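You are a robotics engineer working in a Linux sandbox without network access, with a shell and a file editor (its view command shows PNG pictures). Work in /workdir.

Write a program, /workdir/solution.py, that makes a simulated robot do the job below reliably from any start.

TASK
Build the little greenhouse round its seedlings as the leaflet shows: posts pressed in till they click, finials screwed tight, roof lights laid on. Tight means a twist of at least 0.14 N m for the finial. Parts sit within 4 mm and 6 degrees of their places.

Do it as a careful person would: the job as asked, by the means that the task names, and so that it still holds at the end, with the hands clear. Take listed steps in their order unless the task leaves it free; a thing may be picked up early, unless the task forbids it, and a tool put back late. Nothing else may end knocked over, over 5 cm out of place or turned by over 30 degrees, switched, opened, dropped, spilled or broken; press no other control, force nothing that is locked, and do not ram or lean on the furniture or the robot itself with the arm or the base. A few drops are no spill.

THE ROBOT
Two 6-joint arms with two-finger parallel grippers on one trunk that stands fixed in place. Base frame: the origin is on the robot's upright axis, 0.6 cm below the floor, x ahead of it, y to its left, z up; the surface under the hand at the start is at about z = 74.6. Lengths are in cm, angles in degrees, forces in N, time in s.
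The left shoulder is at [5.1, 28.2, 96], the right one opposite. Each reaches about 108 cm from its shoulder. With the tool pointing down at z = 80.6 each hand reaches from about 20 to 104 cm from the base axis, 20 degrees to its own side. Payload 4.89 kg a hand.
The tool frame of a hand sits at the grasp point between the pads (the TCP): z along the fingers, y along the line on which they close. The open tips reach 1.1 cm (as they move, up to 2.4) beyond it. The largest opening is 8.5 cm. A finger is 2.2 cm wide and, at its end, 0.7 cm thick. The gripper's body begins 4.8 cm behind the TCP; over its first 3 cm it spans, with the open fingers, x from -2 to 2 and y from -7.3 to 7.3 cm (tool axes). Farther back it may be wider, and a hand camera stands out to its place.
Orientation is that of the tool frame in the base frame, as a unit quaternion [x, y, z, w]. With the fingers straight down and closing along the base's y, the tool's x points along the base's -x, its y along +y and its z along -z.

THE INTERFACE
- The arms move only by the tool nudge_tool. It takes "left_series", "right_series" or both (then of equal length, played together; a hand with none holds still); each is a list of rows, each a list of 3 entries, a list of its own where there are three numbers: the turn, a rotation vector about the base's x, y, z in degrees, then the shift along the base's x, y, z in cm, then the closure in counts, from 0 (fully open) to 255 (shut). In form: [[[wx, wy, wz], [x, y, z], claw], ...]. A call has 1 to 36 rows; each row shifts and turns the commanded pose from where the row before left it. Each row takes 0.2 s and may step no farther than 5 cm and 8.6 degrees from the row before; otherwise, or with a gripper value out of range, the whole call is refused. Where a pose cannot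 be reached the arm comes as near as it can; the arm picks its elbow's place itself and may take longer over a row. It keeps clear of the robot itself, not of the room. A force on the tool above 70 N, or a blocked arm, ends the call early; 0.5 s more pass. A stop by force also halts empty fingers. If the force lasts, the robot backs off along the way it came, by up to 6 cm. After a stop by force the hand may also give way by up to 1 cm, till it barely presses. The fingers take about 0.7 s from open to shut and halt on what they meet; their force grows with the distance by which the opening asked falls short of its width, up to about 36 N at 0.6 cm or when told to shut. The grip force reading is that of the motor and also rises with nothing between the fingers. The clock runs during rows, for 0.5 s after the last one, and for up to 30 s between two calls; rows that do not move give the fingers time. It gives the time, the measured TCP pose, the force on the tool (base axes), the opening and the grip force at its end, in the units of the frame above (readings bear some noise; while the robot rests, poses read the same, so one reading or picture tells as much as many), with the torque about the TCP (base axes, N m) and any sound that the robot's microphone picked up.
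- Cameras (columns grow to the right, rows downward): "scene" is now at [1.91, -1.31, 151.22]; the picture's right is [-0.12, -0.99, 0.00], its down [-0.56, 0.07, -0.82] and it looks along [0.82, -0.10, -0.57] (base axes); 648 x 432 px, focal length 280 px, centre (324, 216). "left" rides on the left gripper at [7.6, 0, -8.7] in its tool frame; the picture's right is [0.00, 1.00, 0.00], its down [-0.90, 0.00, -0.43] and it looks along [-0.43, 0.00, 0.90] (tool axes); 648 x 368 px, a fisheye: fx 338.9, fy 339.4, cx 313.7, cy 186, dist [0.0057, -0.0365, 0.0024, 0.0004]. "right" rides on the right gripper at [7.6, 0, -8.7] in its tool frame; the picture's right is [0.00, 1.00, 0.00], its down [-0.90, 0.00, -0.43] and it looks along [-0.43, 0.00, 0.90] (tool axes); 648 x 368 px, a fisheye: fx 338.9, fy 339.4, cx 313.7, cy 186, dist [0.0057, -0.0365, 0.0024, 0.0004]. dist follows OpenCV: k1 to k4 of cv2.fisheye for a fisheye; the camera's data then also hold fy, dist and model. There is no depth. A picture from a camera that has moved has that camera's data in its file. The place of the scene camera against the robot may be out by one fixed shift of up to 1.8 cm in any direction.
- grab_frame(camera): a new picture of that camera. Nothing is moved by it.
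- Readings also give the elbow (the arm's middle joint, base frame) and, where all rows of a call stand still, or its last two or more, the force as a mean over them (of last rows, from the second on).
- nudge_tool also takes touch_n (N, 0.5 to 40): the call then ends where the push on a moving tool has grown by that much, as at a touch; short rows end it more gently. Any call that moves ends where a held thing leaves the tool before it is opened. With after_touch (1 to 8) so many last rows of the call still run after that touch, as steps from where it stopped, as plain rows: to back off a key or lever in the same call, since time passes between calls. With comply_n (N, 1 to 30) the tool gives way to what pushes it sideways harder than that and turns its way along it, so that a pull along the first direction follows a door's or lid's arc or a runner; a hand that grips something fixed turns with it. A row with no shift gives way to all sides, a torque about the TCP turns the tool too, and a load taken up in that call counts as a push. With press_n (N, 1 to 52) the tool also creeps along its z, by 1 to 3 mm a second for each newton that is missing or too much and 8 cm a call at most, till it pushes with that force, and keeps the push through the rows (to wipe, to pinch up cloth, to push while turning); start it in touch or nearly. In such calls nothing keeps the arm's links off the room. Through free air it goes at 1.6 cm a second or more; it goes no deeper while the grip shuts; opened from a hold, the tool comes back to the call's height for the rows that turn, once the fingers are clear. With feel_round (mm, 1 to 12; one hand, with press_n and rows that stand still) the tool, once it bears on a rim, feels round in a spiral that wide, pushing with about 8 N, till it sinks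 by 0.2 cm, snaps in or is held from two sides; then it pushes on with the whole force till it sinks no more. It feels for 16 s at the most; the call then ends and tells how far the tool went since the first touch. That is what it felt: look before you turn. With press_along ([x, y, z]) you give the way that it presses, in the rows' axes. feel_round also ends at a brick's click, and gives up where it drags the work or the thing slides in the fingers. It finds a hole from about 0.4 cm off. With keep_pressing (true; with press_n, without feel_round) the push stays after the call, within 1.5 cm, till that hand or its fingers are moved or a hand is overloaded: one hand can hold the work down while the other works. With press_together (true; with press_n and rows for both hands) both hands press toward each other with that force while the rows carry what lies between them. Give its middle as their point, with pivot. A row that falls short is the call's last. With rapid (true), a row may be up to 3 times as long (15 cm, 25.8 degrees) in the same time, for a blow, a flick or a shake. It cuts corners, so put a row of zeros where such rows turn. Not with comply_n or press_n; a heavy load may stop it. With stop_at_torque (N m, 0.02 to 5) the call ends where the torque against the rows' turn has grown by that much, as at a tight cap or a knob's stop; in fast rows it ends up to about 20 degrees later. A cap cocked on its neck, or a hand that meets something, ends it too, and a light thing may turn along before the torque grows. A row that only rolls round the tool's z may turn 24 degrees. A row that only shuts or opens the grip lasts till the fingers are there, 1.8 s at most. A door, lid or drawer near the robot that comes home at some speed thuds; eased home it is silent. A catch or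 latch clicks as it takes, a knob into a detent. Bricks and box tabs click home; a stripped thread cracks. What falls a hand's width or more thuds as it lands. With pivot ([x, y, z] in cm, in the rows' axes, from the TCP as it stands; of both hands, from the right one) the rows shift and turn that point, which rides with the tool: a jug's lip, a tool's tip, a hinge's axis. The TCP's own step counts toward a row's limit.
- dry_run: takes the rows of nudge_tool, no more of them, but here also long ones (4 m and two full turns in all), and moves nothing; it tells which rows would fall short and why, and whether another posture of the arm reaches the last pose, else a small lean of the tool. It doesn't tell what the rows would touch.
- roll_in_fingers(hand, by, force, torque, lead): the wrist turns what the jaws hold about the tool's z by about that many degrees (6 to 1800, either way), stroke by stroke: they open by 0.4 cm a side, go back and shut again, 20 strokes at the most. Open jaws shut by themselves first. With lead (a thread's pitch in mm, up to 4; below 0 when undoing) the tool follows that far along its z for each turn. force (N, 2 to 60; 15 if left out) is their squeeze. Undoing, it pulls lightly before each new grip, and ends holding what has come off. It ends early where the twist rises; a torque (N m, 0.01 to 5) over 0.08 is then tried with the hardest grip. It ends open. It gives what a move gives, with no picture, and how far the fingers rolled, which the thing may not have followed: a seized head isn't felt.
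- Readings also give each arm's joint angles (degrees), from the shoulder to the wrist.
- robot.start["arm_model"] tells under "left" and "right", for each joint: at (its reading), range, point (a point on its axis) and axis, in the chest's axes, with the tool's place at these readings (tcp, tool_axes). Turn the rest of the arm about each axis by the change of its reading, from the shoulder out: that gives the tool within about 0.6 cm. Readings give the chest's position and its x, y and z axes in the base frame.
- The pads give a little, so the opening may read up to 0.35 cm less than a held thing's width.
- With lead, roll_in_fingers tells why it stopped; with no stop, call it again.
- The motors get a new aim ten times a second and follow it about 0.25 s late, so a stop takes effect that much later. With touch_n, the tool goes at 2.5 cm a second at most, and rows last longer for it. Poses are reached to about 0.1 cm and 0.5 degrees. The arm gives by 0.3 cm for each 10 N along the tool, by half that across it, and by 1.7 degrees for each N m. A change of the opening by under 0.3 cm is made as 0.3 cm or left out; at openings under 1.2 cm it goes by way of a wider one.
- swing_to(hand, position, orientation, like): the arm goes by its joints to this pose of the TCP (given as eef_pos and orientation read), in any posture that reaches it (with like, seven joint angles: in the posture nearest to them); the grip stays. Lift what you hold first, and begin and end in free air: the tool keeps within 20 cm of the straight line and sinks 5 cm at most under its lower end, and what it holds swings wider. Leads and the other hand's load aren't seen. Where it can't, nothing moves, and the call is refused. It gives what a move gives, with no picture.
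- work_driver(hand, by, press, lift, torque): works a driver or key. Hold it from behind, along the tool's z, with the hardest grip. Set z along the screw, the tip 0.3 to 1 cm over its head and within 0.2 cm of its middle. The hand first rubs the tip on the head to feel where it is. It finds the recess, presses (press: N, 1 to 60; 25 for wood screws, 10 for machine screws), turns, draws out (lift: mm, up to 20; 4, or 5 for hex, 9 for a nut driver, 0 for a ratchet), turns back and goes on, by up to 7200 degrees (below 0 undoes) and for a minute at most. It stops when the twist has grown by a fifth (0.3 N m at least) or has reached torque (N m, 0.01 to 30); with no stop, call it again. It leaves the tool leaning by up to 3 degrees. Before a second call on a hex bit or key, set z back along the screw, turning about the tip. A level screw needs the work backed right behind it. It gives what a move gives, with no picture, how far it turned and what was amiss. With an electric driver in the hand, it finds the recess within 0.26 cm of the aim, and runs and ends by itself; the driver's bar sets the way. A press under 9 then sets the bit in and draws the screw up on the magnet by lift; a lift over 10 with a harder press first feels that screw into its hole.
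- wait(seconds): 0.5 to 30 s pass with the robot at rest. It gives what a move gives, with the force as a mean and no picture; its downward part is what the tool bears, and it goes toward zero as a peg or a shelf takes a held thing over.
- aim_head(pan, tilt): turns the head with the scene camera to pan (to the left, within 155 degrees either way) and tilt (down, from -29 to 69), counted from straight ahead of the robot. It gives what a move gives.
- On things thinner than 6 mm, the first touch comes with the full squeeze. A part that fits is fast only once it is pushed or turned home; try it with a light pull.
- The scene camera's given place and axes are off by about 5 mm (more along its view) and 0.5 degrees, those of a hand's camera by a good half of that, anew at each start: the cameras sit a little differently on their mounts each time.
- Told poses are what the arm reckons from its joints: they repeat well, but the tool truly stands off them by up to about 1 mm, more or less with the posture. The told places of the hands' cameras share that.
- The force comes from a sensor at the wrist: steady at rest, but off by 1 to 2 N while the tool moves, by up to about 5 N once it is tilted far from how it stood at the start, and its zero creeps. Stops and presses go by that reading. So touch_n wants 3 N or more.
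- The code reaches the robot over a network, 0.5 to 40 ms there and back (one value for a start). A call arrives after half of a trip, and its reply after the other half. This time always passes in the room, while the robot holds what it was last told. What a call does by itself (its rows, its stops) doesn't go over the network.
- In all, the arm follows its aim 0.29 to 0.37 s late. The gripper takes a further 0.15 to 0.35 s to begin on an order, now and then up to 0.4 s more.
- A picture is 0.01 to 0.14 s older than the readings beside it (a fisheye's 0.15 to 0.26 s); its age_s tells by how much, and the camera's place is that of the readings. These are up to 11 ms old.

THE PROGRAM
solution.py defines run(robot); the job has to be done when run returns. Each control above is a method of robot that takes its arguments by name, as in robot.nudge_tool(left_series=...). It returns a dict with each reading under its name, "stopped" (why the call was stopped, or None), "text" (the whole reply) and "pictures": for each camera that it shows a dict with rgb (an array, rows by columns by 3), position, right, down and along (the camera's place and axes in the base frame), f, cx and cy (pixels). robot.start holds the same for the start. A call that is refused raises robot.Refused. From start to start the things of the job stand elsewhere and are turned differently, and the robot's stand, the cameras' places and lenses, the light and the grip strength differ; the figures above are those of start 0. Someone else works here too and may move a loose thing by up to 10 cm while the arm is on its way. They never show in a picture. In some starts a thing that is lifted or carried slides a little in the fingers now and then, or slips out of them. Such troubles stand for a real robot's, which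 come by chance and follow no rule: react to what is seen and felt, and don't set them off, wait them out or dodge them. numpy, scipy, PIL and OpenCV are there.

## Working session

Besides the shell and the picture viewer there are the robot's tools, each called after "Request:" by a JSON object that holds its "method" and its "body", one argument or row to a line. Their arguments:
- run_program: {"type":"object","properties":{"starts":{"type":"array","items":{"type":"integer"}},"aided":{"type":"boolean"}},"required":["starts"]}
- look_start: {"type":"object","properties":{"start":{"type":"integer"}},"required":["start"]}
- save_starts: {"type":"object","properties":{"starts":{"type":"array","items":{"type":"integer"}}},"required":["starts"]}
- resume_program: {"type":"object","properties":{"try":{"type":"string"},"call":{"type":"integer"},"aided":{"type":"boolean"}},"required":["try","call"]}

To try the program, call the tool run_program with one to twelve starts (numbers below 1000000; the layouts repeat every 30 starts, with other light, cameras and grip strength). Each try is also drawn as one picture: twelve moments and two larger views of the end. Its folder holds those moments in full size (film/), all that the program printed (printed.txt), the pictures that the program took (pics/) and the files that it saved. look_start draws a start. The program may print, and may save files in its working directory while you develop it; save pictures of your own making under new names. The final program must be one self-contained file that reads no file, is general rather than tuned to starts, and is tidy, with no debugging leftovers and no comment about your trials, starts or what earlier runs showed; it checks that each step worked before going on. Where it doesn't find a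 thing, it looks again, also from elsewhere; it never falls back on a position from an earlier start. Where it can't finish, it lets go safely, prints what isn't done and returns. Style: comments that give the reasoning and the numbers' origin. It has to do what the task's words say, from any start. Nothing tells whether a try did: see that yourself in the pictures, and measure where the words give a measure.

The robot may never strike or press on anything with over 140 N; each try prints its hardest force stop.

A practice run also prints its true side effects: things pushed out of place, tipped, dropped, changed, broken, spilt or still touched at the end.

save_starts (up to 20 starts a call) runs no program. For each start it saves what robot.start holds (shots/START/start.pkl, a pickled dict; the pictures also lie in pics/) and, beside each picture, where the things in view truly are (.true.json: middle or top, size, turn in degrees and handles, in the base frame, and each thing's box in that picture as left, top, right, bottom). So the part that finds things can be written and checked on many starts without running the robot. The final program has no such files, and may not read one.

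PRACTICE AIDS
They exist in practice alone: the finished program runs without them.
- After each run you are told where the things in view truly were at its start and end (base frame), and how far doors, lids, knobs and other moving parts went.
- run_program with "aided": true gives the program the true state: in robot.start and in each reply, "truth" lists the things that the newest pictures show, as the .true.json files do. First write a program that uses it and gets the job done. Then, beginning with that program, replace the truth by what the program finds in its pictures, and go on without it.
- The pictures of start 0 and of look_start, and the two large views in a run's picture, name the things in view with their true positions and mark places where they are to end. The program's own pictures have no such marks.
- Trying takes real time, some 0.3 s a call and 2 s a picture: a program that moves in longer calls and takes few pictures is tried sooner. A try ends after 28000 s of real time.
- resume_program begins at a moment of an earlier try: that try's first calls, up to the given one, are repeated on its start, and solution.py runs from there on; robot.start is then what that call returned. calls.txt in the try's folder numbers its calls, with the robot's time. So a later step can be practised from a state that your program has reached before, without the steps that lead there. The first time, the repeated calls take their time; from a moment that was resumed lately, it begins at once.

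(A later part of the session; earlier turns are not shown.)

```bash
cd /workdir && cat src/30_edges.py src/40_search.py
```

```text
# ---------------------------------------------------------------- measuring by outlines

TRUST = np.array([0.25, 1, 1], np.float32)      # hue counts for more than brightness
SHADES = np.array(list(COLOURS.values())) * TRUST
# The glossy skirting serves only as a background; solids of later paints are too rough even for that.
VAGUE = PAINTS.index('skirting')


class View:
    """A picture from a hand's fisheye camera."""

    def __init__(self, picture, hand):
        self.hand, self.rgb = hand, np.ascontiguousarray(picture['rgb'])
        axes = np.column_stack([picture['right'], picture['down'], picture['along']])
        self.told = pose(picture['position'], turn_of(axes))
        self.focal = np.array([picture['f'], picture['fy']])
        self.centre = np.array([picture['cx'], picture['cy']])
        self.lens = [*picture['dist'][::-1], 1]
        self.fingers = Thing('fingers', hand.T, shape=fingers_shape(hand.width))
        logs = np.log(cv2.GaussianBlur(self.rgb.astype(np.float32), (0, 0), 0.7) + 12)
        self.image = logs @ np.array([[1 / 3, 1, 0], [1 / 3, -1, 1], [1 / 3, 0, -1]], np.float32) * TRUST
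        # The table top serves as the grey card for exposure and colour cast.
        for _ in range(2):
            tint = (self.image[::4, ::4] - SHADES[0]).reshape(-1, 3)
            tint = tint[(abs(tint) < (0.25, 0.09, 0.09)).all(1)]
            if len(tint) > 500:
                self.image -= np.median(tint, axis=0)

    @property
    def T(self):
        return self.told @ self.hand.mount

    def project(self, points):
        local = apply(inv(self.T), points)
        radius = np.hypot(local[..., 0], local[..., 1]) + 1e-9
        angle = np.minimum(np.arctan2(radius, local[..., 2]), 1.4)
        return local[..., :2] * (angle * np.polyval(self.lens, angle ** 2) / radius)[..., None] * self.focal + self.centre

    def shows(self, pixels, border=4):
        """The lens leaves the picture's corners black beyond about 330 px from its centre."""
        size = np.array(self.rgb.shape[1::-1])
        return ((pixels > border) & (pixels < size - 1 - border)).all(-1) & (norm(pixels - self.centre, axis=-1) < 320)


class Outline:
    """The visible outline of a thing in a view, and how the picture's colour changes across it."""

    STEP = 0.5      # px between the samples across an edge

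    def __init__(self, view, thing, things, reach):
        self.view, self.thing, self.reach = view, thing, reach
        T, edges = thing.T, thing.shape.edges
        sight = edges[:, :3] - apply(inv(T), view.T[:3, 3])
        normals = edges[:, 6:12].reshape(-1, 2, 3)
        facing = -dot(unit(sight)[:, None], normals)
        low, high, sharp = facing.min(1), facing.max(1), dot(normals[:, 0], normals[:, 1]) < 0.7
        # A face seen at a glancing angle mirrors the table, so there the outline is the edge before it.
        glancing = sharp & (low >= 0) & (low < 0.25) & (high > 0.5)
        keep = (glancing | (low < 0) & (high > 0.12 * sharp)) & view.shows(view.project(apply(T, edges[:, :3])))
        away = normals[np.arange(len(edges)), facing.argmin(1)]
        edges, sight, glancing = edges[keep], sight[keep], glancing[keep]
        out = unit(np.cross(sight, edges[:, 3:6]))
        out *= np.sign(dot(out, away[keep]))[:, None]
        # One ray grazes the edge, to see if it is hidden; two pass 1.7 px to either side of it.
        rays = np.vstack([unit(unit(sight) + k * out) for k in (1e-4, -0.005, 0.005)]) @ T[:3, :3].T
        depth, paint = (a.reshape(3, -1) for a in cast([view.fingers, *things], view.T[:3, 3], rays))
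        paint[2, glancing & (paint[2] == paint[1])] = 0
        step = SHADES[paint[1]] - SHADES[paint[2]]
        keep = ((depth[0] > norm(sight, axis=1) - np.where(paint[0] == 0, 0.6, 0.1)) & (paint[1] == edges[:, 12])
                & (norm(step, axis=1) > 0.12) & (paint[1] < VAGUE) & (paint[2] <= VAGUE))
        self.points, self.paints, step = edges[keep, :3], paint[1:, keep].T, step[keep]
        self.pixels = view.project(apply(T, self.points))
        along = unit(view.project(apply(T, self.points + 0.01 * edges[keep, 3:6])) - self.pixels)
        across = view.project(apply(T, self.points + 0.01 * out[keep])) - self.pixels
        self.across = unit(across - along * dot(across, along)[:, None])
        self.steps = np.arange(-reach, reach + 0.1, self.STEP)
        self.contrast = np.zeros((len(self.points), len(self.steps)))
        if len(self.points):
            wider = np.arange(-reach - 1, reach + 1.1, self.STEP)
            line = self.pixels[:, None] + self.across[:, None] * wider[:, None]
            colour = sum(cv2.remap(view.image, (line + k * along[:, None]).astype(np.float32), None,
                                   cv2.INTER_LINEAR, borderMode=cv2.BORDER_REPLICATE) for k in (-1, 0, 1)) / 3
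            inside = dot(colour, (step / dot(step, step)[:, None])[:, None])
            self.contrast = inside[:, :-4] - inside[:, 4:]      # share of the expected step, over 2 px
        # Every crest of the contrast is a place where the edge may be.
        before, at, after = self.contrast[:, :-2], self.contrast[:, 1:-1], self.contrast[:, 2:]
        crest = (at > before) & (at >= after)
        self.places = self.steps[1:-1] + crest * self.STEP / 2 * (before - after) / np.minimum(before - 2 * at + after, -1e-9)
        self.strength = crest * ramp(at, 0.08, 0.4)

    def offsets(self):
        """How far the modelled outline has moved outward since the picture was sampled, in px."""
        return dot(self.view.project(apply(self.thing.T, self.points)) - self.pixels, self.across)


def align(pairs, things, place, spread):
    """Fits the parameters of place(x), which are expected within `spread` of 0, so that the outlines of
    the (view, thing) pairs fall on edges."""
    # A last parameter lets the outlines swell by about half a pixel, as blur makes bright things do.
    spread = np.array(spread, float)
    x, random = np.zeros(len(spread) + 1), np.random.default_rng(0)
    prior = np.eye(len(x))
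    for reach, tolerances in ((20, (2.5, 1.5, 1)), (4, (1, 0.8, 0.8))):
        place(x[:-1] * spread)
        outlines = [Outline(view, thing, things, reach) for view, thing in pairs]
        places = np.vstack([o.places for o in outlines])
        strength = np.vstack([o.strength for o in outlines])
        if len(places) < 8:
            place(0 * spread)
            return Fit(0 * spread, spread, 0, outlines)
        slopes = np.full((len(places), len(x)), 0.5)
        for k in np.arange(len(spread)):
            place((x + 0.01 * prior[k])[:-1] * spread)
            slopes[:, k] = np.concatenate([o.offsets() for o in outlines]) / 0.01
        # The few points on a short edge may tell as much as the many on a long one.
        leverage = dot(slopes @ inv(slopes.T @ slopes + prior), slopes)
        leverage /= leverage.sum()
        rows, move, x[-1] = np.arange(len(places)), 0 * x, 0
        if reach > 4:
            # Neighbouring edges are easily mistaken, so first draw many poses and keep the best.
            for scale, blur in ((1, 4), (0.4, 3), (0.15, 2)):
                bell = np.exp(-0.5 * (np.arange(-3 * blur, 3 * blur + 1) / blur) ** 2)
                support = np.exp(ndimage.grey_dilation(np.log(strength + 1e-6), structure=np.log(bell)[None]))
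                draws = move + scale * np.vstack([0 * x, random.normal(size=(600, len(x)))])
                columns = np.rint((draws @ slopes.T + reach) / Outline.STEP - 1).astype(int)
                score = support[rows, np.clip(columns, 0, support.shape[1] - 1)] @ leverage
                move = draws[np.argmax(score - 0.004 * dot(draws, draws))]
        for tolerance in np.repeat(tolerances, 2):
            misses = places - (slopes @ move)[:, None]
            weights = strength * np.exp(-0.5 * (misses / tolerance) ** 2)
            best = weights.argmax(1)
            weight = weights[rows, best]
            information = slopes.T @ (slopes * weight[:, None]) + prior
            move = np.linalg.solve(information, slopes.T @ (weight * places[rows, best]) - x)
        x += move
    place(x[:-1] * spread)
    found = weight > 0.15
    fit = Fit(x[:-1] * spread, np.sqrt(np.diag(inv(information)))[:-1] * spread, leverage @ found, outlines)
    fit.weakest = np.min((found @ slopes ** 2 + 5) / ((slopes ** 2).sum(0) + 5))
    return fit


class Fit:
    def __init__(self, change, doubt, share, outlines):
        self.change, self.doubt, self.share, self.outlines = change, doubt, share, outlines
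        self.weakest = 0
        self.count = sum(len(o.points) for o in outlines)


def refit(thing, views, things, spread, about=None):
    """Corrects the pose of a thing, with all that rides on it. `spread` holds three shifts and three
    turns, in the axes of the pose `about` (by default the thing's own)."""
    start = thing.T
    about = start if about is None else about
    rest = inv(about) @ start

    def place(x):
        thing.T = about @ pose(x[:3], x[3:]) @ rest

    riders = [t for t in family(thing, things) if t is thing or t.kind != 'pot']     # pots sit loosely
    return align([(view, t) for view in views for t in riders], things, place, spread)


# ---------------------------------------------------------------- finding things by their colour

CELL = 0.4
TELLING_PAINT = {'leaflet': 'paper', 'plinth': 'red', 'pot': 'leaf', 'finial': 'brass',
                 'mat': 'green', 'post rack': 'green', 'post': 'green', 'gable': 'green', 'beam': 'green',
                 'pane rack': 'white', 'long pane': 'white', 'short pane': 'white', 'roof light': 'white'}


def likeness(view, paint):
    """For each pixel: how much it looks like the paint, and whether the fingers leave it free."""
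    light, red, yellow = np.moveaxis(view.image / TRUST, -1, 0)
    pale = ramp(abs(red), 0.17, 0.11) * ramp(yellow, 0.22, 0.14)
    like = {'table': ramp(red, 0.1, 0.16) * ramp(yellow - red, -0.07, -0.02) * ramp(yellow - red, 0.26, 0.2),
            'red': ramp(red - yellow, 0.02, 0.08) * ramp(red, 0.15, 0.22) * ramp(light, 3.8, 4.1),
            'green': ramp(red, 0.05, -0.1) * ramp(yellow, 0.5, 0.4) * ramp(yellow, 0, 0.06),
            'leaf': ramp(red, 0, -0.15) * ramp(yellow, 0.36, 0.46),
            'brass': ramp(yellow - red, 0.18, 0.3) * ramp(red, -0.05, 0.03),
            'white': pale * ramp(light, 4.85, 5.15),
            'paper': pale * ramp(light, 4.2, 4.5)}[paint]
    free = np.ones(like.shape, np.float32)
    points = view.fingers.shape.edges[:, :3]
    for side in BOTH:
        pixels = view.project(apply(view.fingers.T, points[side * points[:, 1] > 0]))
        cv2.fillConvexPoly(free, cv2.convexHull(pixels.astype(np.int32)), 0)
    return np.dstack([like * free, free]).astype(np.float32)


def layers(views, paint, xs, ys, heights):
    """For each height, a map of how much the views agree that this paint is there."""
    likes, result = [likeness(view, paint) for view in views], {}
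    for z in heights:
        points = np.stack(np.meshgrid(xs, ys, z, indexing='ij'), -1)[:, :, 0]
        total = np.zeros((len(xs), len(ys), 2))
        for view, like in zip(views, likes):
            pixels = view.project(points)
            weight = view.shows(pixels) * (40 / norm(points - view.T[:3, 3], axis=-1)) ** 4
            total += cv2.remap(like, pixels.astype(np.float32), None, cv2.INTER_LINEAR) * weight[..., None]
        result[z] = (total[..., 0] / (total[..., 1] + 1e-3)).astype(np.float32)
    return result


def pattern(things):
    """The paint of things that stand at the origin, and points just inside and just outside it."""
    paint = TELLING_PAINT[things[0].kind]
    size = max(norm(apply(t.T, t.shape.corners)[:, :2], axis=1).max() for t in things) + 2
    axis = np.arange(-size, size, CELL)
    eye = np.array([0, 0, 2000.0])
    rays = unit(np.stack(np.meshgrid(axis, axis, 0, indexing='ij'), -1).reshape(-1, 3) - eye)
    depth, seen = (a.reshape(len(axis), -1) for a in cast(things, eye, rays))
    inside = seen == PAINTS.index(paint)
    distance, nearest = ndimage.distance_transform_edt(~inside, CELL, return_indices=True)
    points = eye + rays.reshape(len(axis), -1, 3) * depth[tuple(nearest)][..., None]
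    unknown = np.isfinite(depth) & (seen == PAINTS.index('other'))
    random = np.random.default_rng(0)
    return paint, [random.permutation(points[mask])[:120] for mask in (
        inside & (ndimage.distance_transform_edt(inside | unknown, CELL) < 1.3),
        (distance > 0.7) & (distance < 1.3) & ~unknown)]


def candidates(views, paint, sets, centre, span, yaws):
    """Where within `span` of `centre` a pattern shows, the best first: (score from 0 to 1, pose)."""
    points = np.vstack(sets)
    weights = np.concatenate([np.full(len(s), sign / len(s), np.float32) for s, sign in zip(sets, (1, -1))])
    heights = centre[2] + np.round(points[:, 2] * 2) / 2
    cells = [np.rint(apply(upright(yaw=yaw), points)[:, :2] / CELL).astype(int) for yaw in yaws]
    low, high = np.min(cells, (0, 1)), np.max(cells, (0, 1))
    half = np.ceil(np.array(span) / CELL).astype(int)
    xs, ys = (centre[k] + CELL * np.arange(low[k] - half[k], high[k] + half[k] + 1) for k in (0, 1))
    maps = layers(views, paint, xs, ys, set(heights))
    scores = np.zeros((len(yaws), *(2 * half + 1)), np.float32)
    for score, offsets in zip(scores, cells):
        for (i, j), z, weight in zip(offsets - low, heights, weights):
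            score += weight * maps[z][i:i + score.shape[0], j:j + score.shape[1]]
    best = scores.max(0)
    peaks = np.argwhere((best == ndimage.maximum_filter(best, 7)) & (best > 0.12))
    return [(best[i, j], upright(*(centre[:2] + CELL * ([i, j] - half)), centre[2], yaws[scores[:, i, j].argmax()]))
            for i, j in sorted(peaks, key=lambda p: -best[tuple(p)])[:30]]


class Scene:
    """What is known to be on the table."""

    def __init__(self):
        self.table = Thing('table')
        self.things = [self.table]

    @property
    def level(self):
        return self.table.T[2, 3]

    def all(self, kind):
        return [t for t in self.things if t.kind == kind]

    def others(self, *things):
        return [t for t in self.things if t not in things and t.parent not in things]

    def on_table(self, points, margin=0):
        return (apply(inv(self.table.T), points)[..., :2] > margin).all(-1) & (
            apply(inv(self.table.T), points)[..., 0] < 66 - margin)

    def find_table(self, views, level):
        """By its front edge and its right end."""
        sets = [np.array([(d, y, 0) for y in range(2, 112, 2)] + [(x, d, 0) for x in range(2, 50)]) for d in (0.6, -0.6)]
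        found = candidates(views, 'table', sets, np.array([60, -70, level]), (22, 35), np.arange(-15, 15, 0.5))
        if not found or found[0][0] < 0.4:
            return False
        self.table.T = found[0][1]
        return True

    def find_bystanders(self, views):
        for kind, middle in (('leaflet', (46, 64, 0)), ('mat', (24, 128, 0))):
            found = candidates(views, *pattern([Thing(kind)]), apply(self.table.T, middle), (15, 30),
                               yaw_of(self.table.T) + np.arange(-20, 21, 2))
            self.things += [Thing(kind, T) for score, T in found[:1] if score > 0.4]

    def calibrate(self, views):
        """Fits how the cameras sit on their mounts, the table's height and all places together."""
        hands = list(dict.fromkeys(view.hand for view in views))
        loose = [t for t in self.things if not t.parent and t is not self.table]
        table, starts = self.table.T, [t.T for t in loose]
        mounts = [hand.mount for hand in hands]

        def place(x):
            self.table.T = upright(z=x[0]) @ table
            threes = iter(x[1:].reshape(-1, 3))
            for hand, mount in zip(hands, mounts):
                hand.mount = mount @ pose(next(threes), next(threes))
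            for thing, start, (dx, dy, yaw) in zip(loose, starts, threes):
                thing.T = start @ upright(dx, dy, x[0], yaw)

        crisp = [t for t in self.things if t.kind not in ('table', 'leaflet', 'mat', 'pot', 'finial')]
        pairs = [(view, t) for view in views for t in [view.fingers, *crisp]]
        return align(pairs, self.things, place, [0.4] + [0.25] * 6 * len(hands) + [0.3, 0.3, 1] * len(loose))

    def follow(self, thing, views, spread, about=None):
        """Measures a thing again, first as if it had hardly moved; says whether it is still about there."""
        before, best = thing.T, (0.45, None)
        for scale, penalty in ((1, 0), (4, 0.08)):
            fit = refit(thing, views, self.things, scale * np.array(spread), about)
            best = max(best, (fit.share - penalty, thing.T), key=lambda b: b[0])
            thing.T = before
            if fit.share > 0.75:
                break
        thing.T = before if best[1] is None else best[1]
        return best[1] is not None

    def seek(self, thing, views, centre=None, span=(42, 68), height=0):
        """Looks for a thing round `centre`, or all over the table, and says whether it is found."""
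        centre = apply(self.table.T, (33, 64, 0)) if centre is None else np.array([*centre[:2], self.level])
        group, others, before, found = family(thing, self.things), self.others(thing), thing.T, []
        yaws = [0] if thing.kind in ('pot', 'finial') else np.arange(0, 360 if thing.kind == 'pane rack' else 180, 3)
        thing.T = np.eye(4)
        for score, T in candidates(views, *pattern(group), centre, span, yaws):
            thing.T = T
            foot = apply(T, 0.7 * thing.shape.edges[:, :3] + 0.3 * thing.shape.middle)
            foot[:, 2] = self.level + 0.2
            if len(found) < 5 and self.on_table(T[:3, 3]) and np.mean(gaps(others, foot) < 0) < 0.25:
                fit = refit(thing, views, self.things, (0.3, 0.3, height, 0, 0, 1.5))
                found.append((score * fit.share, thing.T))
        quality, thing.T = max([(0.15, before)] + found, key=lambda f: f[0])
        return quality > 0.15

    def add(self, kind, views, height=0):
        thing = Thing(kind)
        self.things += [thing] + [Thing(part, T, thing) for part, T in RACKS.get(kind, [])]
        if self.seek(thing, views, height=height):
            return thing
        self.things = self.others(thing)
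```

```bash
cd /workdir && cat dev/lg.sh dev/wrap.py dev/e4.py dev/lib.py dev/vf.py dev/vz.py; ls runs/014_start16 | head -30
```

```text
#!/bin/bash
# short log: lg.sh run
grep -a 'install\|height\|fit \|TOUCH\|stopped\|heard\|feel_round\|>> grasp\|find_again\|set_down\|slide\|roll\|!!' /workdir/runs/$1*/log.txt | sed -e 's/+- \[[^]]*\]//' -e "s/{'touch_n': \([0-9]*\)}/tn\1/" -e 's/stopped in row \([0-9]*\) ([a-z]* hand): /r\1 /' -e 's/  */ /g' -e 's/\[ /[/g' -e 's/, / /g' | cut -c1-${2:-170}

# ================= development wrapper (not part of the final program)
import pickle as _pk, base64 as _b64, time as _time, zlib as _z
np.set_printoptions(precision=2,suppress=True,linewidth=200)
_LOG=open('log.txt','w')
def log(*a): print(*a,file=_LOG,flush=True)
class Spy:
    def __init__(s,robot,n=0):
        s._r=robot; s.Refused=robot.Refused; s.n=n; s.start=robot.start; s._f=open('calls.pkl','wb')
        if 'left_eef_pos' not in s.start: s.start=s.wait(seconds=.5)
        _pk.dump(('start',{},{k:v for k,v in s.start.items() if k!='pictures'}),s._f)
    def __getattr__(s,name):
        def call(**k):
            r=getattr(s._r,name)(**k); s.n+=1; q=dict(r)
            if name=='grab_frame':
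                p=dict(r['pictures'][k['camera']]); p['rgb']=cv2.imencode('.png',p['rgb'])[1]; q['pictures']={k['camera']:p}
                r['pictures'][k['camera']]['n']=s.n; log(s.n,'look',k['camera']); s.truth=r.get('truth')
            else:
                q.pop('pictures',None)
                h=k.get('hand') or ('left' if 'left_series' in k else 'right'); rows=k.get(h+'_series',[])
                extra=[x.replace("the force on the tool changed by as much as was asked; the commanded pose now lies on the row's line, as far along as the tool got",'TOUCH').replace("the force on the tool changed by as much as was asked; the commanded pose now lies on the row's line, as far along as th",'TOUCH')[:200] for x in r['text'].split('\n') if not x.startswith(('left_','right_','chest','head','time','left joints','right joints'))]
                log(s.n,name[:5],h[0],len(rows),np.sum([a[1] for a in rows],0) if rows else '',rows[-1][2] if rows else '',{a:b for a,b in k.items() if 'series' not in a and a!='hand'} or '','t',r['time'],'p',r[h+'_eef_pos'],'F',r[h+'_force'],'T',r[h+'_wrist_torque'],'w',r[h+'_width'],*extra)
            _pk.dump((name,k,q),s._f); s._f.flush()
            return r
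        return call
_vi=View.__init__
def _v(self,picture,hand): _vi(self,picture,hand); self.name=str(picture.get('n'))
View.__init__=_v
_refit=refit; _FITS=open('fits.pkl','wb')
def refit(thing,views,things,spread,about=None):
    state=[(t.kind,t.T,things.index(t.parent) if t.parent in things else None) for t in things]
    f=_refit(thing,views,things,spread,about)
    if len(views)<=3:
        v=views[0]; log('   fit',v.name,thing.kind,'held' if isinstance(thing.parent,Hand) else '',f.change,'+-',f.doubt,'share %.2f/%.2f of %d'%(f.share,f.weakest,f.count))
        _pk.dump(dict(n=int(v.name),ns=[int(w.name) for w in views],share=f.share,weakest=f.weakest,change=f.change,state=state,index=things.index(thing),spread=spread,about=about,mount=v.hand.mount,hand=v.hand.name,T=v.fingers.T,width=v.hand.width,after=thing.T),_FITS); _FITS.flush()
    return f
def _trace(cls,name):
    fn=getattr(cls,name)
    def w(self,*a,**k):
        log('>>',name,*[x if isinstance(x,str) else x.kind+str(x.T[:3,3]) if isinstance(x,Thing) else '%s|%.0f'%(x[:3,3],yaw_of(x)) if np.shape(x)==(4,4) else '%s tilt %.0f cost %.1f'%(x.arm,np.degrees(np.arccos(-x.grasp[2,2])),x.cost) if isinstance(x,Carry) and x.cost<np.inf else '' for x in a])
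        return fn(self,*a,**k)
    setattr(cls,name,w)
for _n in ('survey','find_again','grasp','insert','set_aside','put_down','slide','install','let_go'): _trace(Builder,_n)
def checkpoint(b,name):
    th=b.scene.things; up=lambda t: t.parent.name if isinstance(t.parent,Hand) else th.index(t.parent) if t.parent else None
    d=dict(n=b.robot.n,things=[(t.kind,t.local.tolist(),up(t)) for t in th],busy=b.busy,hands={n:(h.mount.tolist(),h.closure) for n,h in b.hands.items()})
    open(f'cp_{b.robot.n}.txt','w').write(repr(d)); log('## checkpoint',b.robot.n,name)
def restore(robot,d):
    b=Builder(Spy(robot,d['n'])); th=b.scene.things=[Thing(k,np.array(T)) for k,T,p in d['things']]; b.scene.table=th[0]; b.house=th[1]; b.busy=d['busy']
    for t,(k,T,p) in zip(th,d['things']):
        if isinstance(p,str): t.parent=b.hands[p]; b.hands[p].load=t
        elif p: t.parent=th[p]
    for n,(m,c) in d['hands'].items(): b.hands[n].mount=np.array(m); b.hands[n].closure=c
    return b
_run=run; _print=print
def print(*a,**k):
    if 'file' not in k: log('!!',*a)
    else: _print(*a,**k)
_pers=Builder.persist
def _p(self,step,*a):
    checkpoint(self,step.__name__); return _pers(self,step,*a)
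Builder.persist=_p
def run(robot):
    _run(Spy(robot))
import glob,pickle,json,os,sys,time
for _f in sorted(glob.glob('/workdir/src/*.py')): exec(compile(open(_f).read(),_f,'exec'))
from PIL import Image
np.set_printoptions(precision=3,suppress=True,linewidth=200)
class H:
    def __init__(s,name,mount=None): s.name=name; s.mount=np.eye(4) if mount is None else mount
def load(f,hands):
    d=pickle.load(open(f,'rb')); h=hands[d['hand']]; l=d['last']; n=d['hand']
    h.T=pose(l[n+'_eef_pos'],Rotation.from_quat(l[n+'_orientation']).as_rotvec(degrees=True)); h.width=l[n+'_width']
    v=View(d['pic'],h); v.d=d; v.name=f.split('/')[-1][:-4]; return v
def hands0(): return {'left':H('left',np.load('/workdir/dev/mL0.npy')),'right':H('right',np.load('/workdir/dev/mR0.npy'))}
def hands(): return {'left':H('left'),'right':H('right')}
def overlay(v,outlines,s=2,crop=None,gam=.75):
    im=(255*(v.rgb/255.)**gam).astype(np.uint8)
    os_=[o for o in outlines if o.view is v and len(o.points)]
    if crop and os_:
        P=np.vstack([o.pixels for o in os_]); c=(P.min(0)+P.max(0))/2; W,Hh=crop
        s=min(8,W/(np.ptp(P[:,0])+24),Hh/(np.ptp(P[:,1])+24)); off=np.array([W/2,Hh/2])-c*s
    elif crop: W,Hh=crop; s=W/648; off=np.zeros(2)
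    else: W,Hh=int(648*s),int(368*s); off=np.zeros(2)
    im=cv2.warpAffine(im,np.array([[s,0,off[0]],[0,s,off[1]]]),(W,Hh),flags=cv2.INTER_CUBIC)
    for o in os_:
        d=o.offsets(); w=(o.strength*np.exp(-.5*((o.places-d[:,None])/.8)**2)).max(1)
        for p,k in zip(v.project(apply(o.thing.T,o.points))*s+off,w):
            cv2.circle(im,(int(p[0]*16),int(p[1]*16)),20,(0,255,255) if k>.15 else (255,0,255),-1,cv2.LINE_AA,4)
    cv2.putText(im,getattr(v,'name',''),(3,14),0,.5,(255,255,0),1)
    return im
def save(ims,cols,f='/workdir/view/m.png'):
    Hh=max(i.shape[0] for i in ims);W=max(i.shape[1] for i in ims)
    ims=[np.pad(i,((0,Hh-i.shape[0]),(0,W-i.shape[1]),(0,0))) for i in ims]
    while len(ims)%cols: ims.append(ims[0]*0)
    Image.fromarray(np.vstack([np.hstack(ims[i:i+cols]) for i in range(0,len(ims),cols)])).save(f)
def truths(s):
    seen={}
    for f in glob.glob(f'/workdir/shots/{s}/pics/*.true.json'):
        for t in json.load(open(f))['things']: seen[(t['name'],tuple(np.round(t['centre'])))]=t
    for f in glob.glob(f'/workdir/runs/007_start{s}/S*.pkl'):
        for t in pickle.load(open(f,'rb'))['truth'] or []: seen[(t['name'],tuple(np.round(t['centre'])))]=t
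    return list(seen.values())
from scipy.spatial import cKDTree
def shape_mode():
    """outline points follow a rebuilt shape"""
    def offsets(self):
        if not len(self.points): return np.zeros(0)
        P=self.thing.shape.edges[:,:3]; d,i=cKDTree(P).query(self.points)
        Q=np.where((d<.03)[:,None],P[i],self.points)
        return dot(self.view.project(apply(self.thing.T,Q))-self.pixels,self.across)
    Outline.offsets=offsets
def flat(z): return Thing('table',upright(0,0,z),shape=Shape(box('table',(40,130),100,(-2,-.5))))
def wire(v,ths,crop=(660,400),gam=.75):
    im=(255*(v.rgb/255.)**gam).astype(np.uint8); L=[]
    for t in ths:
        e=t.shape.edges; s=e[:,:3]-apply(inv(t.T),v.T[:3,3]); e=e[(dot(s,e[:,6:9])<0)|(dot(s,e[:,9:12])<0)]
        L.append(v.project(apply(t.T,e[:,:3])))
    P=np.vstack(L); P=P[v.shows(P)]; c=(P.min(0)+P.max(0))/2; W,Hh=crop
    s=min(10,W/(np.ptp(P[:,0])+24),Hh/(np.ptp(P[:,1])+24)); off=np.array([W/2,Hh/2])-c*s
    im=cv2.warpAffine(im,np.array([[s,0,off[0]],[0,s,off[1]]]),(W,Hh),flags=cv2.INTER_CUBIC)
    for p in P*s+off: cv2.circle(im,(int(p[0]*16),int(p[1]*16)),16,(0,255,255),-1,cv2.LINE_AA,4)
    cv2.putText(im,getattr(v,'name',''),(3,14),0,.5,(255,255,0),1)
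    return im
def ortho(v,T,xr,yr,res):
    X,Y=np.meshgrid(np.arange(xr[0],xr[1],res),np.arange(yr[1],yr[0],-res))
    uv=v.project(apply(T,np.stack([X,Y,0*X],-1))).astype(np.float32)
    from vis0 import grid
    return grid(cv2.remap(v.rgb,uv,None,cv2.INTER_CUBIC),xr,yr,res)
NAME={'greenhouse plinth':'plinth','potted seedling':'pot','corner post':'post','ridge beam':'beam'}
def true_things(s):
    tr=truths(s); Z=[t for t in tr if 'plinth' in t['name']][0]['centre'][2]-1.2; things=[]
    for t in tr:
        k=NAME.get(t['name'],t['name'])
        if k in SHAPES: things.append(Thing(k,upright(*t['centre'][:2],Z+{'post':1.7,'long pane':.6,'short pane':.6}.get(k,0),t['yaw']+(90 if k=='gable' else 0))))
    return Z,things
def rays_of(v,uv):
    m=(np.asarray(uv,float)-v.centre)/v.focal; d=np.hypot(m[...,0],m[...,1])+1e-9; th=d.copy()
    for _ in range(8): th=d/np.polyval(v.lens,th*th)
    return np.concatenate([m*(np.sin(th)/d)[...,None],np.cos(th)[...,None]],-1)@v.T[:3,:3].T
def stream(f):
    out=[]
    with open(f,'rb') as h:
        while True:
            try: out.append(pickle.load(h))
            except EOFError: return out
class Run:
    def __init__(s,name):
        s.dir=sorted(glob.glob(f'/workdir/runs/{name}*'))[0] if not os.path.isdir(f'/workdir/runs/{name}') else f'/workdir/runs/{name}'
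        s.calls=stream(s.dir+'/calls.pkl'); s.fits=stream(s.dir+'/fits.pkl')
        first=[int(l.split()[0]) for l in open(s.dir+'/log.txt') if l[0].isdigit()][0]; s.off=first-1
    def reply(s,n): return s.calls[n-s.off][2]
    def view(s,n,mount=None):
        name,k,q=s.calls[n-s.off]; p=dict(q['pictures'][k['camera']]); p['rgb']=cv2.imdecode(p['rgb'],1); c=k['camera']
        m=n
        while c+'_eef_pos' not in s.reply(m): m-=1
        l=s.reply(m)
        if mount is None:
            f=[f for f in s.fits if f['hand']==c]; mount=min(f,key=lambda f:abs(f['n']-n))['mount'] if f else np.eye(4)
        h=H(c,mount); h.T=pose(l[c+'_eef_pos'],Rotation.from_quat(l[c+'_orientation']).as_rotvec(degrees=True)); h.width=l[c+'_width']
        v=View(p,h); v.name=str(n); return v
    def state(s,f):
        th=[Thing(k,T) for k,T,p in f['state']]
        for t,(k,T,p) in zip(th,f['state']):
            if p is not None: t.attach(th[p])
        return th,th[f['index']]
def scene_of(f):
    d=eval(open(f).read()); sc=Scene(); th=sc.things=[Thing(k,np.array(T)) for k,T,p in d['things']]; sc.table=th[0]
    for t,(k,T,p) in zip(th,d['things']):
        if p and not isinstance(p,str): t.parent=th[p]
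    return sc
def plan_view(sc,name='',extra=(),s=6):
    im=np.full((72*s,120*s,3),255,np.uint8); Ti=inv(sc.table.T)
    px=lambda P:(np.stack([118-apply(Ti,P)[...,1],66-apply(Ti,P)[...,0]],-1)*s).astype(np.int32)
    for t in sc.things[1:]:
        c={'plinth':(160,60,40),'pot':(230,120,60),'finial':(200,170,0),'roof light':(120,120,120)}.get(t.kind,(0,0,255) if 'pane' in t.kind else (0,140,60))
        cv2.polylines(im,[cv2.convexHull(px(apply(t.T,t.shape.corners)))],True,c,1,cv2.LINE_AA)
    for t in extra: cv2.polylines(im,[cv2.convexHull(px(apply(t.T,t.shape.corners)))],True,(255,0,255),1,cv2.LINE_AA)
    cv2.polylines(im,[px(apply(sc.table.T,np.array([(0,120,0),(0,0,0),(66,0,0)])))],False,(0,0,0),1)
    for side in (1,-1):
        a=np.linspace(-1.3,1.3,60); cv2.polylines(im,[px(arm_base(side)+90*np.stack([np.cos(a),np.sin(a),0*a],-1))],False,(200,200,200),1)
    cv2.putText(im,str(name),(3,14),0,.5,(0,0,0),1); return im
# vf.py run n[,n..] [zoom]: overlay of the fits made on these pictures
import sys; sys.path.insert(0,'/workdir/dev')
from lib import *
r=Run(sys.argv[1]); ims=[]; crop=len(sys.argv)>3
for n in map(int,sys.argv[2].split(',')):
    v=r.view(n); os_=[]; fs=[f for f in r.fits if f['n']==n]
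    if fs:
        th,_=r.state(fs[-1]); th[fs[-1]['index']].T=fs[-1]['after']
        for i in {f['index'] for f in fs}:
            if crop and sys.argv[3]!='z' and th[i].kind!=sys.argv[3]: continue
            os_+=[Outline(v,t,th,4) for t in family(th[i],th) if t is th[i] or t.kind!='pot']
    ims.append(overlay(v,os_,2 if ',' not in sys.argv[2] else 1.25,(800,500) if crop else None))
save(ims,min(2,len(ims)))
# vz.py run n x0 y0 x1 y1 [kinds] : zoom with wire model
import sys; sys.path.insert(0,'/workdir/dev')
from lib import *
def zoom(v,th,kinds,box,W=1200,wire=True,gam=.6):
    x0,y0,x1,y1=box; s=W/(x1-x0); off=-np.array([x0,y0])*s
    im=cv2.warpAffine((255*(v.rgb/255.)**gam).astype(np.uint8),np.array([[s,0,off[0]],[0,s,off[1]]]),(W,int((y1-y0)*s)),flags=cv2.INTER_CUBIC)
    for t in th:
        if t.kind in kinds:
            e=t.shape.edges; sgt=e[:,:3]-apply(inv(t.T),v.T[:3,3]); e=e[(dot(sgt,e[:,6:9])<0)|(dot(sgt,e[:,9:12])<0)]
            P=apply(t.T,e[:,:3]); d=P-v.T[:3,3]; dep,_=cast([v.fingers]+th,v.T[:3,3],unit(d)); vis=dep>norm(d,axis=1)-.15
            for p,k in zip(v.project(P)*s+off,vis):
                if k and abs(p).max()<5000: cv2.circle(im,(int(p[0]*16),int(p[1]*16)),24,[(0,255,255),(255,255,0),(255,0,255),(255,255,255)][kinds.index(t.kind)%4],-1,cv2.LINE_AA,4)
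    cv2.putText(im,v.name,(3,14),0,.5,(255,255,0),1)
    return im
if __name__=='__main__':
    r=Run(sys.argv[1]); ims=[]; ns=list(map(int,sys.argv[2].split(',')))
    for n in ns:
        v=r.view(n); fs=[f for f in r.fits if f['n']==n]; th=[]
        if fs: th,_=r.state(fs[-1]); th[fs[-1]['index']].T=fs[-1]['after']
        ims.append(zoom(v,th,sys.argv[7].split(',') if len(sys.argv)>7 else [],list(map(float,sys.argv[3:7])),1200 if len(ns)==1 else 700))
    save(ims,min(2,len(ims)))
calls.pkl
calls.txt
cp_104.txt
cp_124.txt
cp_144.txt
cp_164.txt
cp_187.txt
cp_215.txt
cp_22.txt
cp_240.txt
cp_264.txt
cp_290.txt
cp_317.txt
cp_339.txt
cp_360.txt
cp_379.txt
cp_400.txt
cp_41.txt
cp_421.txt
cp_444.txt
cp_63.txt
cp_83.txt
film
film.png
fits.pkl
log.txt
pics
printed.txt
solution.py
```

```bash
cd /workdir && for s in 2 10 13 16; do echo "== $s"; grep -a '!!' runs/014_start$s/log.txt; grep -a -A1 ' roll_' runs/014_start$s/log.txt | grep -a roll_ | cut -c1-420; done
```

```text
== 2
!! The greenhouse is built.
495 roll_ r 0   {'by': 1800, 'force': 20, 'torque': 0.2, 'lead': 1} t 883.0 p [62.61, -4.03, 94.53] F [0.2, 0.4, 0.8] T [-0.07, 0.04, -0.01] w 3.24 fingers rolled: 1030.0 strokes: 7
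496 roll_ r 0   {'by': 1800, 'force': 20, 'torque': 0.2, 'lead': 1} t 945.4 p [62.55, -4.08, 94.4] F [0.0, 1.0, 0.4] T [-0.15, 0.02, -0.01] w 3.24 fingers rolled: 900.0 strokes: 6
497 roll_ r 0   {'by': 1800, 'force': 20, 'torque': 0.2, 'lead': 1} t 980.1 p [62.49, -4.02, 94.39] F [-0.4, 0.6, 0.7] T [-0.08, -0.04, -0.01] w 3.24 fingers rolled: 227.0 strokes: 4 stopped: the twist at the wrist rose to the torque asked for
516 roll_ r 0   {'by': 1800, 'force': 20, 'torque': 0.2, 'lead': 1} t 1071.2 p [82.26, -4.18, 94.49] F [0.3, 0.2, 1.0] T [-0.05, 0.04, 0.01] w 3.24 fingers rolled: 1030.0 strokes: 7
517 roll_ r 0   {'by': 1800, 'force': 20, 'torque': 0.2, 'lead': 1} t 1132.9 p [82.19, -4.3, 94.4] F [0.2, 0.1, 0.6] T [-0.02, 0.03, 0.0] w 3.24 fingers rolled: 900.0 strokes: 6
518 roll_ r 0   {'by': 1800, 'force': 20, 'torque': 0.2, 'lead': 1} t 1167.8 p [82.16, -4.26, 94.36] F [0.5, 0.0, 0.9] T [-0.02, 0.09, 0.01] w 3.24 fingers rolled: 226.0 strokes: 4 stopped: the twist at the wrist rose to the torque asked for
== 10
!! The greenhouse is built.
478 roll_ r 0   {'by': 1800, 'force': 20, 'torque': 0.2, 'lead': 1} t 844.2 p [69.52, -21.65, 94.83] F [0.2, -0.1, 0.0] T [0.03, 0.05, 0.0] w 3.27 fingers rolled: 1130.0 strokes: 7
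479 roll_ r 0   {'by': 1800, 'force': 20, 'torque': 0.2, 'lead': 1} t 907.3 p [69.55, -21.77, 94.7] F [0.4, -0.1, 0.1] T [0.01, 0.08, -0.01] w 3.27 fingers rolled: 900.0 strokes: 6
480 roll_ r 0   {'by': 1800, 'force': 20, 'torque': 0.2, 'lead': 1} t 932.0 p [69.48, -21.72, 94.68] F [0.3, -0.2, 0.5] T [0.06, 0.06, -0.01] w 3.34 fingers rolled: 127.0 strokes: 3 stopped: the twist at the wrist rose to the torque asked for
502 roll_ l 0   {'by': 1800, 'force': 20, 'torque': 0.2, 'lead': 1} t 1027.4 p [71.88, -2.45, 94.75] F [0.7, 0.3, -0.9] T [-0.04, 0.11, 0.01] w 3.23 fingers rolled: 980.0 strokes: 6
503 roll_ l 0   {'by': 1800, 'force': 20, 'torque': 0.2, 'lead': 1} t 1090.0 p [71.79, -2.36, 94.79] F [0.4, 0.6, -1.0] T [-0.09, 0.06, 0.01] w 3.23 fingers rolled: 900.0 strokes: 6
504 roll_ l 0   {'by': 1800, 'force': 20, 'torque': 0.2, 'lead': 1} t 1126.4 p [71.84, -2.33, 94.78] F [0.9, 0.4, -1.0] T [-0.05, 0.14, 0.01] w 3.23 fingers rolled: 278.0 strokes: 4 stopped: the twist at the wrist rose to the torque asked for
== 13
!! there is no room to move the pane rack; trying again
!! there is no room to move the pane rack; trying again
!! there is no room to move the pane rack; trying again
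!! there is no room to move the pane rack; trying again
!! there is no room to move the pane rack; trying again
!! there is no room to move the pane rack; giving up
!! Not finished: there is no room to move the pane rack.
== 16
!! the plinth is not where it was; trying again
!! the plinth is not where it was; trying again
!! the plinth is not where it was; trying again
!! the plinth is not where it was; trying again
!! the roof light has slipped out; trying again
!! the plinth is not where it was; giving up
!! Not finished: the plinth is not where it was.
396 roll_ l 0   {'by': 1800, 'force': 20, 'torque': 0.2, 'lead': 1} t 672.8 p [81.92, 3.13, 95.58] F [0.2, -0.8, 0.0] T [0.13, 0.03, 0.03] w 0.0 heard: thud, thud, thud, thud fingers rolled: 90.0 strokes: 2 stopped: the grip shut on nothing
416 roll_ l 0   {'by': 1800, 'force': 20, 'torque': 0.2, 'lead': 1} t 767.7 p [79.26, 22.16, 95.87] F [0.2, -0.7, 0.1] T [0.13, 0.03, 0.02] w 3.36 fingers rolled: 970.0 strokes: 6
417 roll_ l 0   {'by': 1800, 'force': 20, 'torque': 0.2, 'lead': 1} t 830.7 p [79.17, 22.17, 95.69] F [0.9, -0.6, -0.2] T [0.09, 0.12, 0.03] w 3.24 fingers rolled: 900.0 strokes: 6
418 roll_ l 0   {'by': 1800, 'force': 20, 'torque': 0.2, 'lead': 1} t 866.6 p [79.2, 22.17, 95.69] F [0.0, -1.9, -0.3] T [0.29, 0.0, 0.03] w 3.24 fingers rolled: 303.0 strokes: 4 stopped: the twist at the wrist rose to the torque asked for
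```

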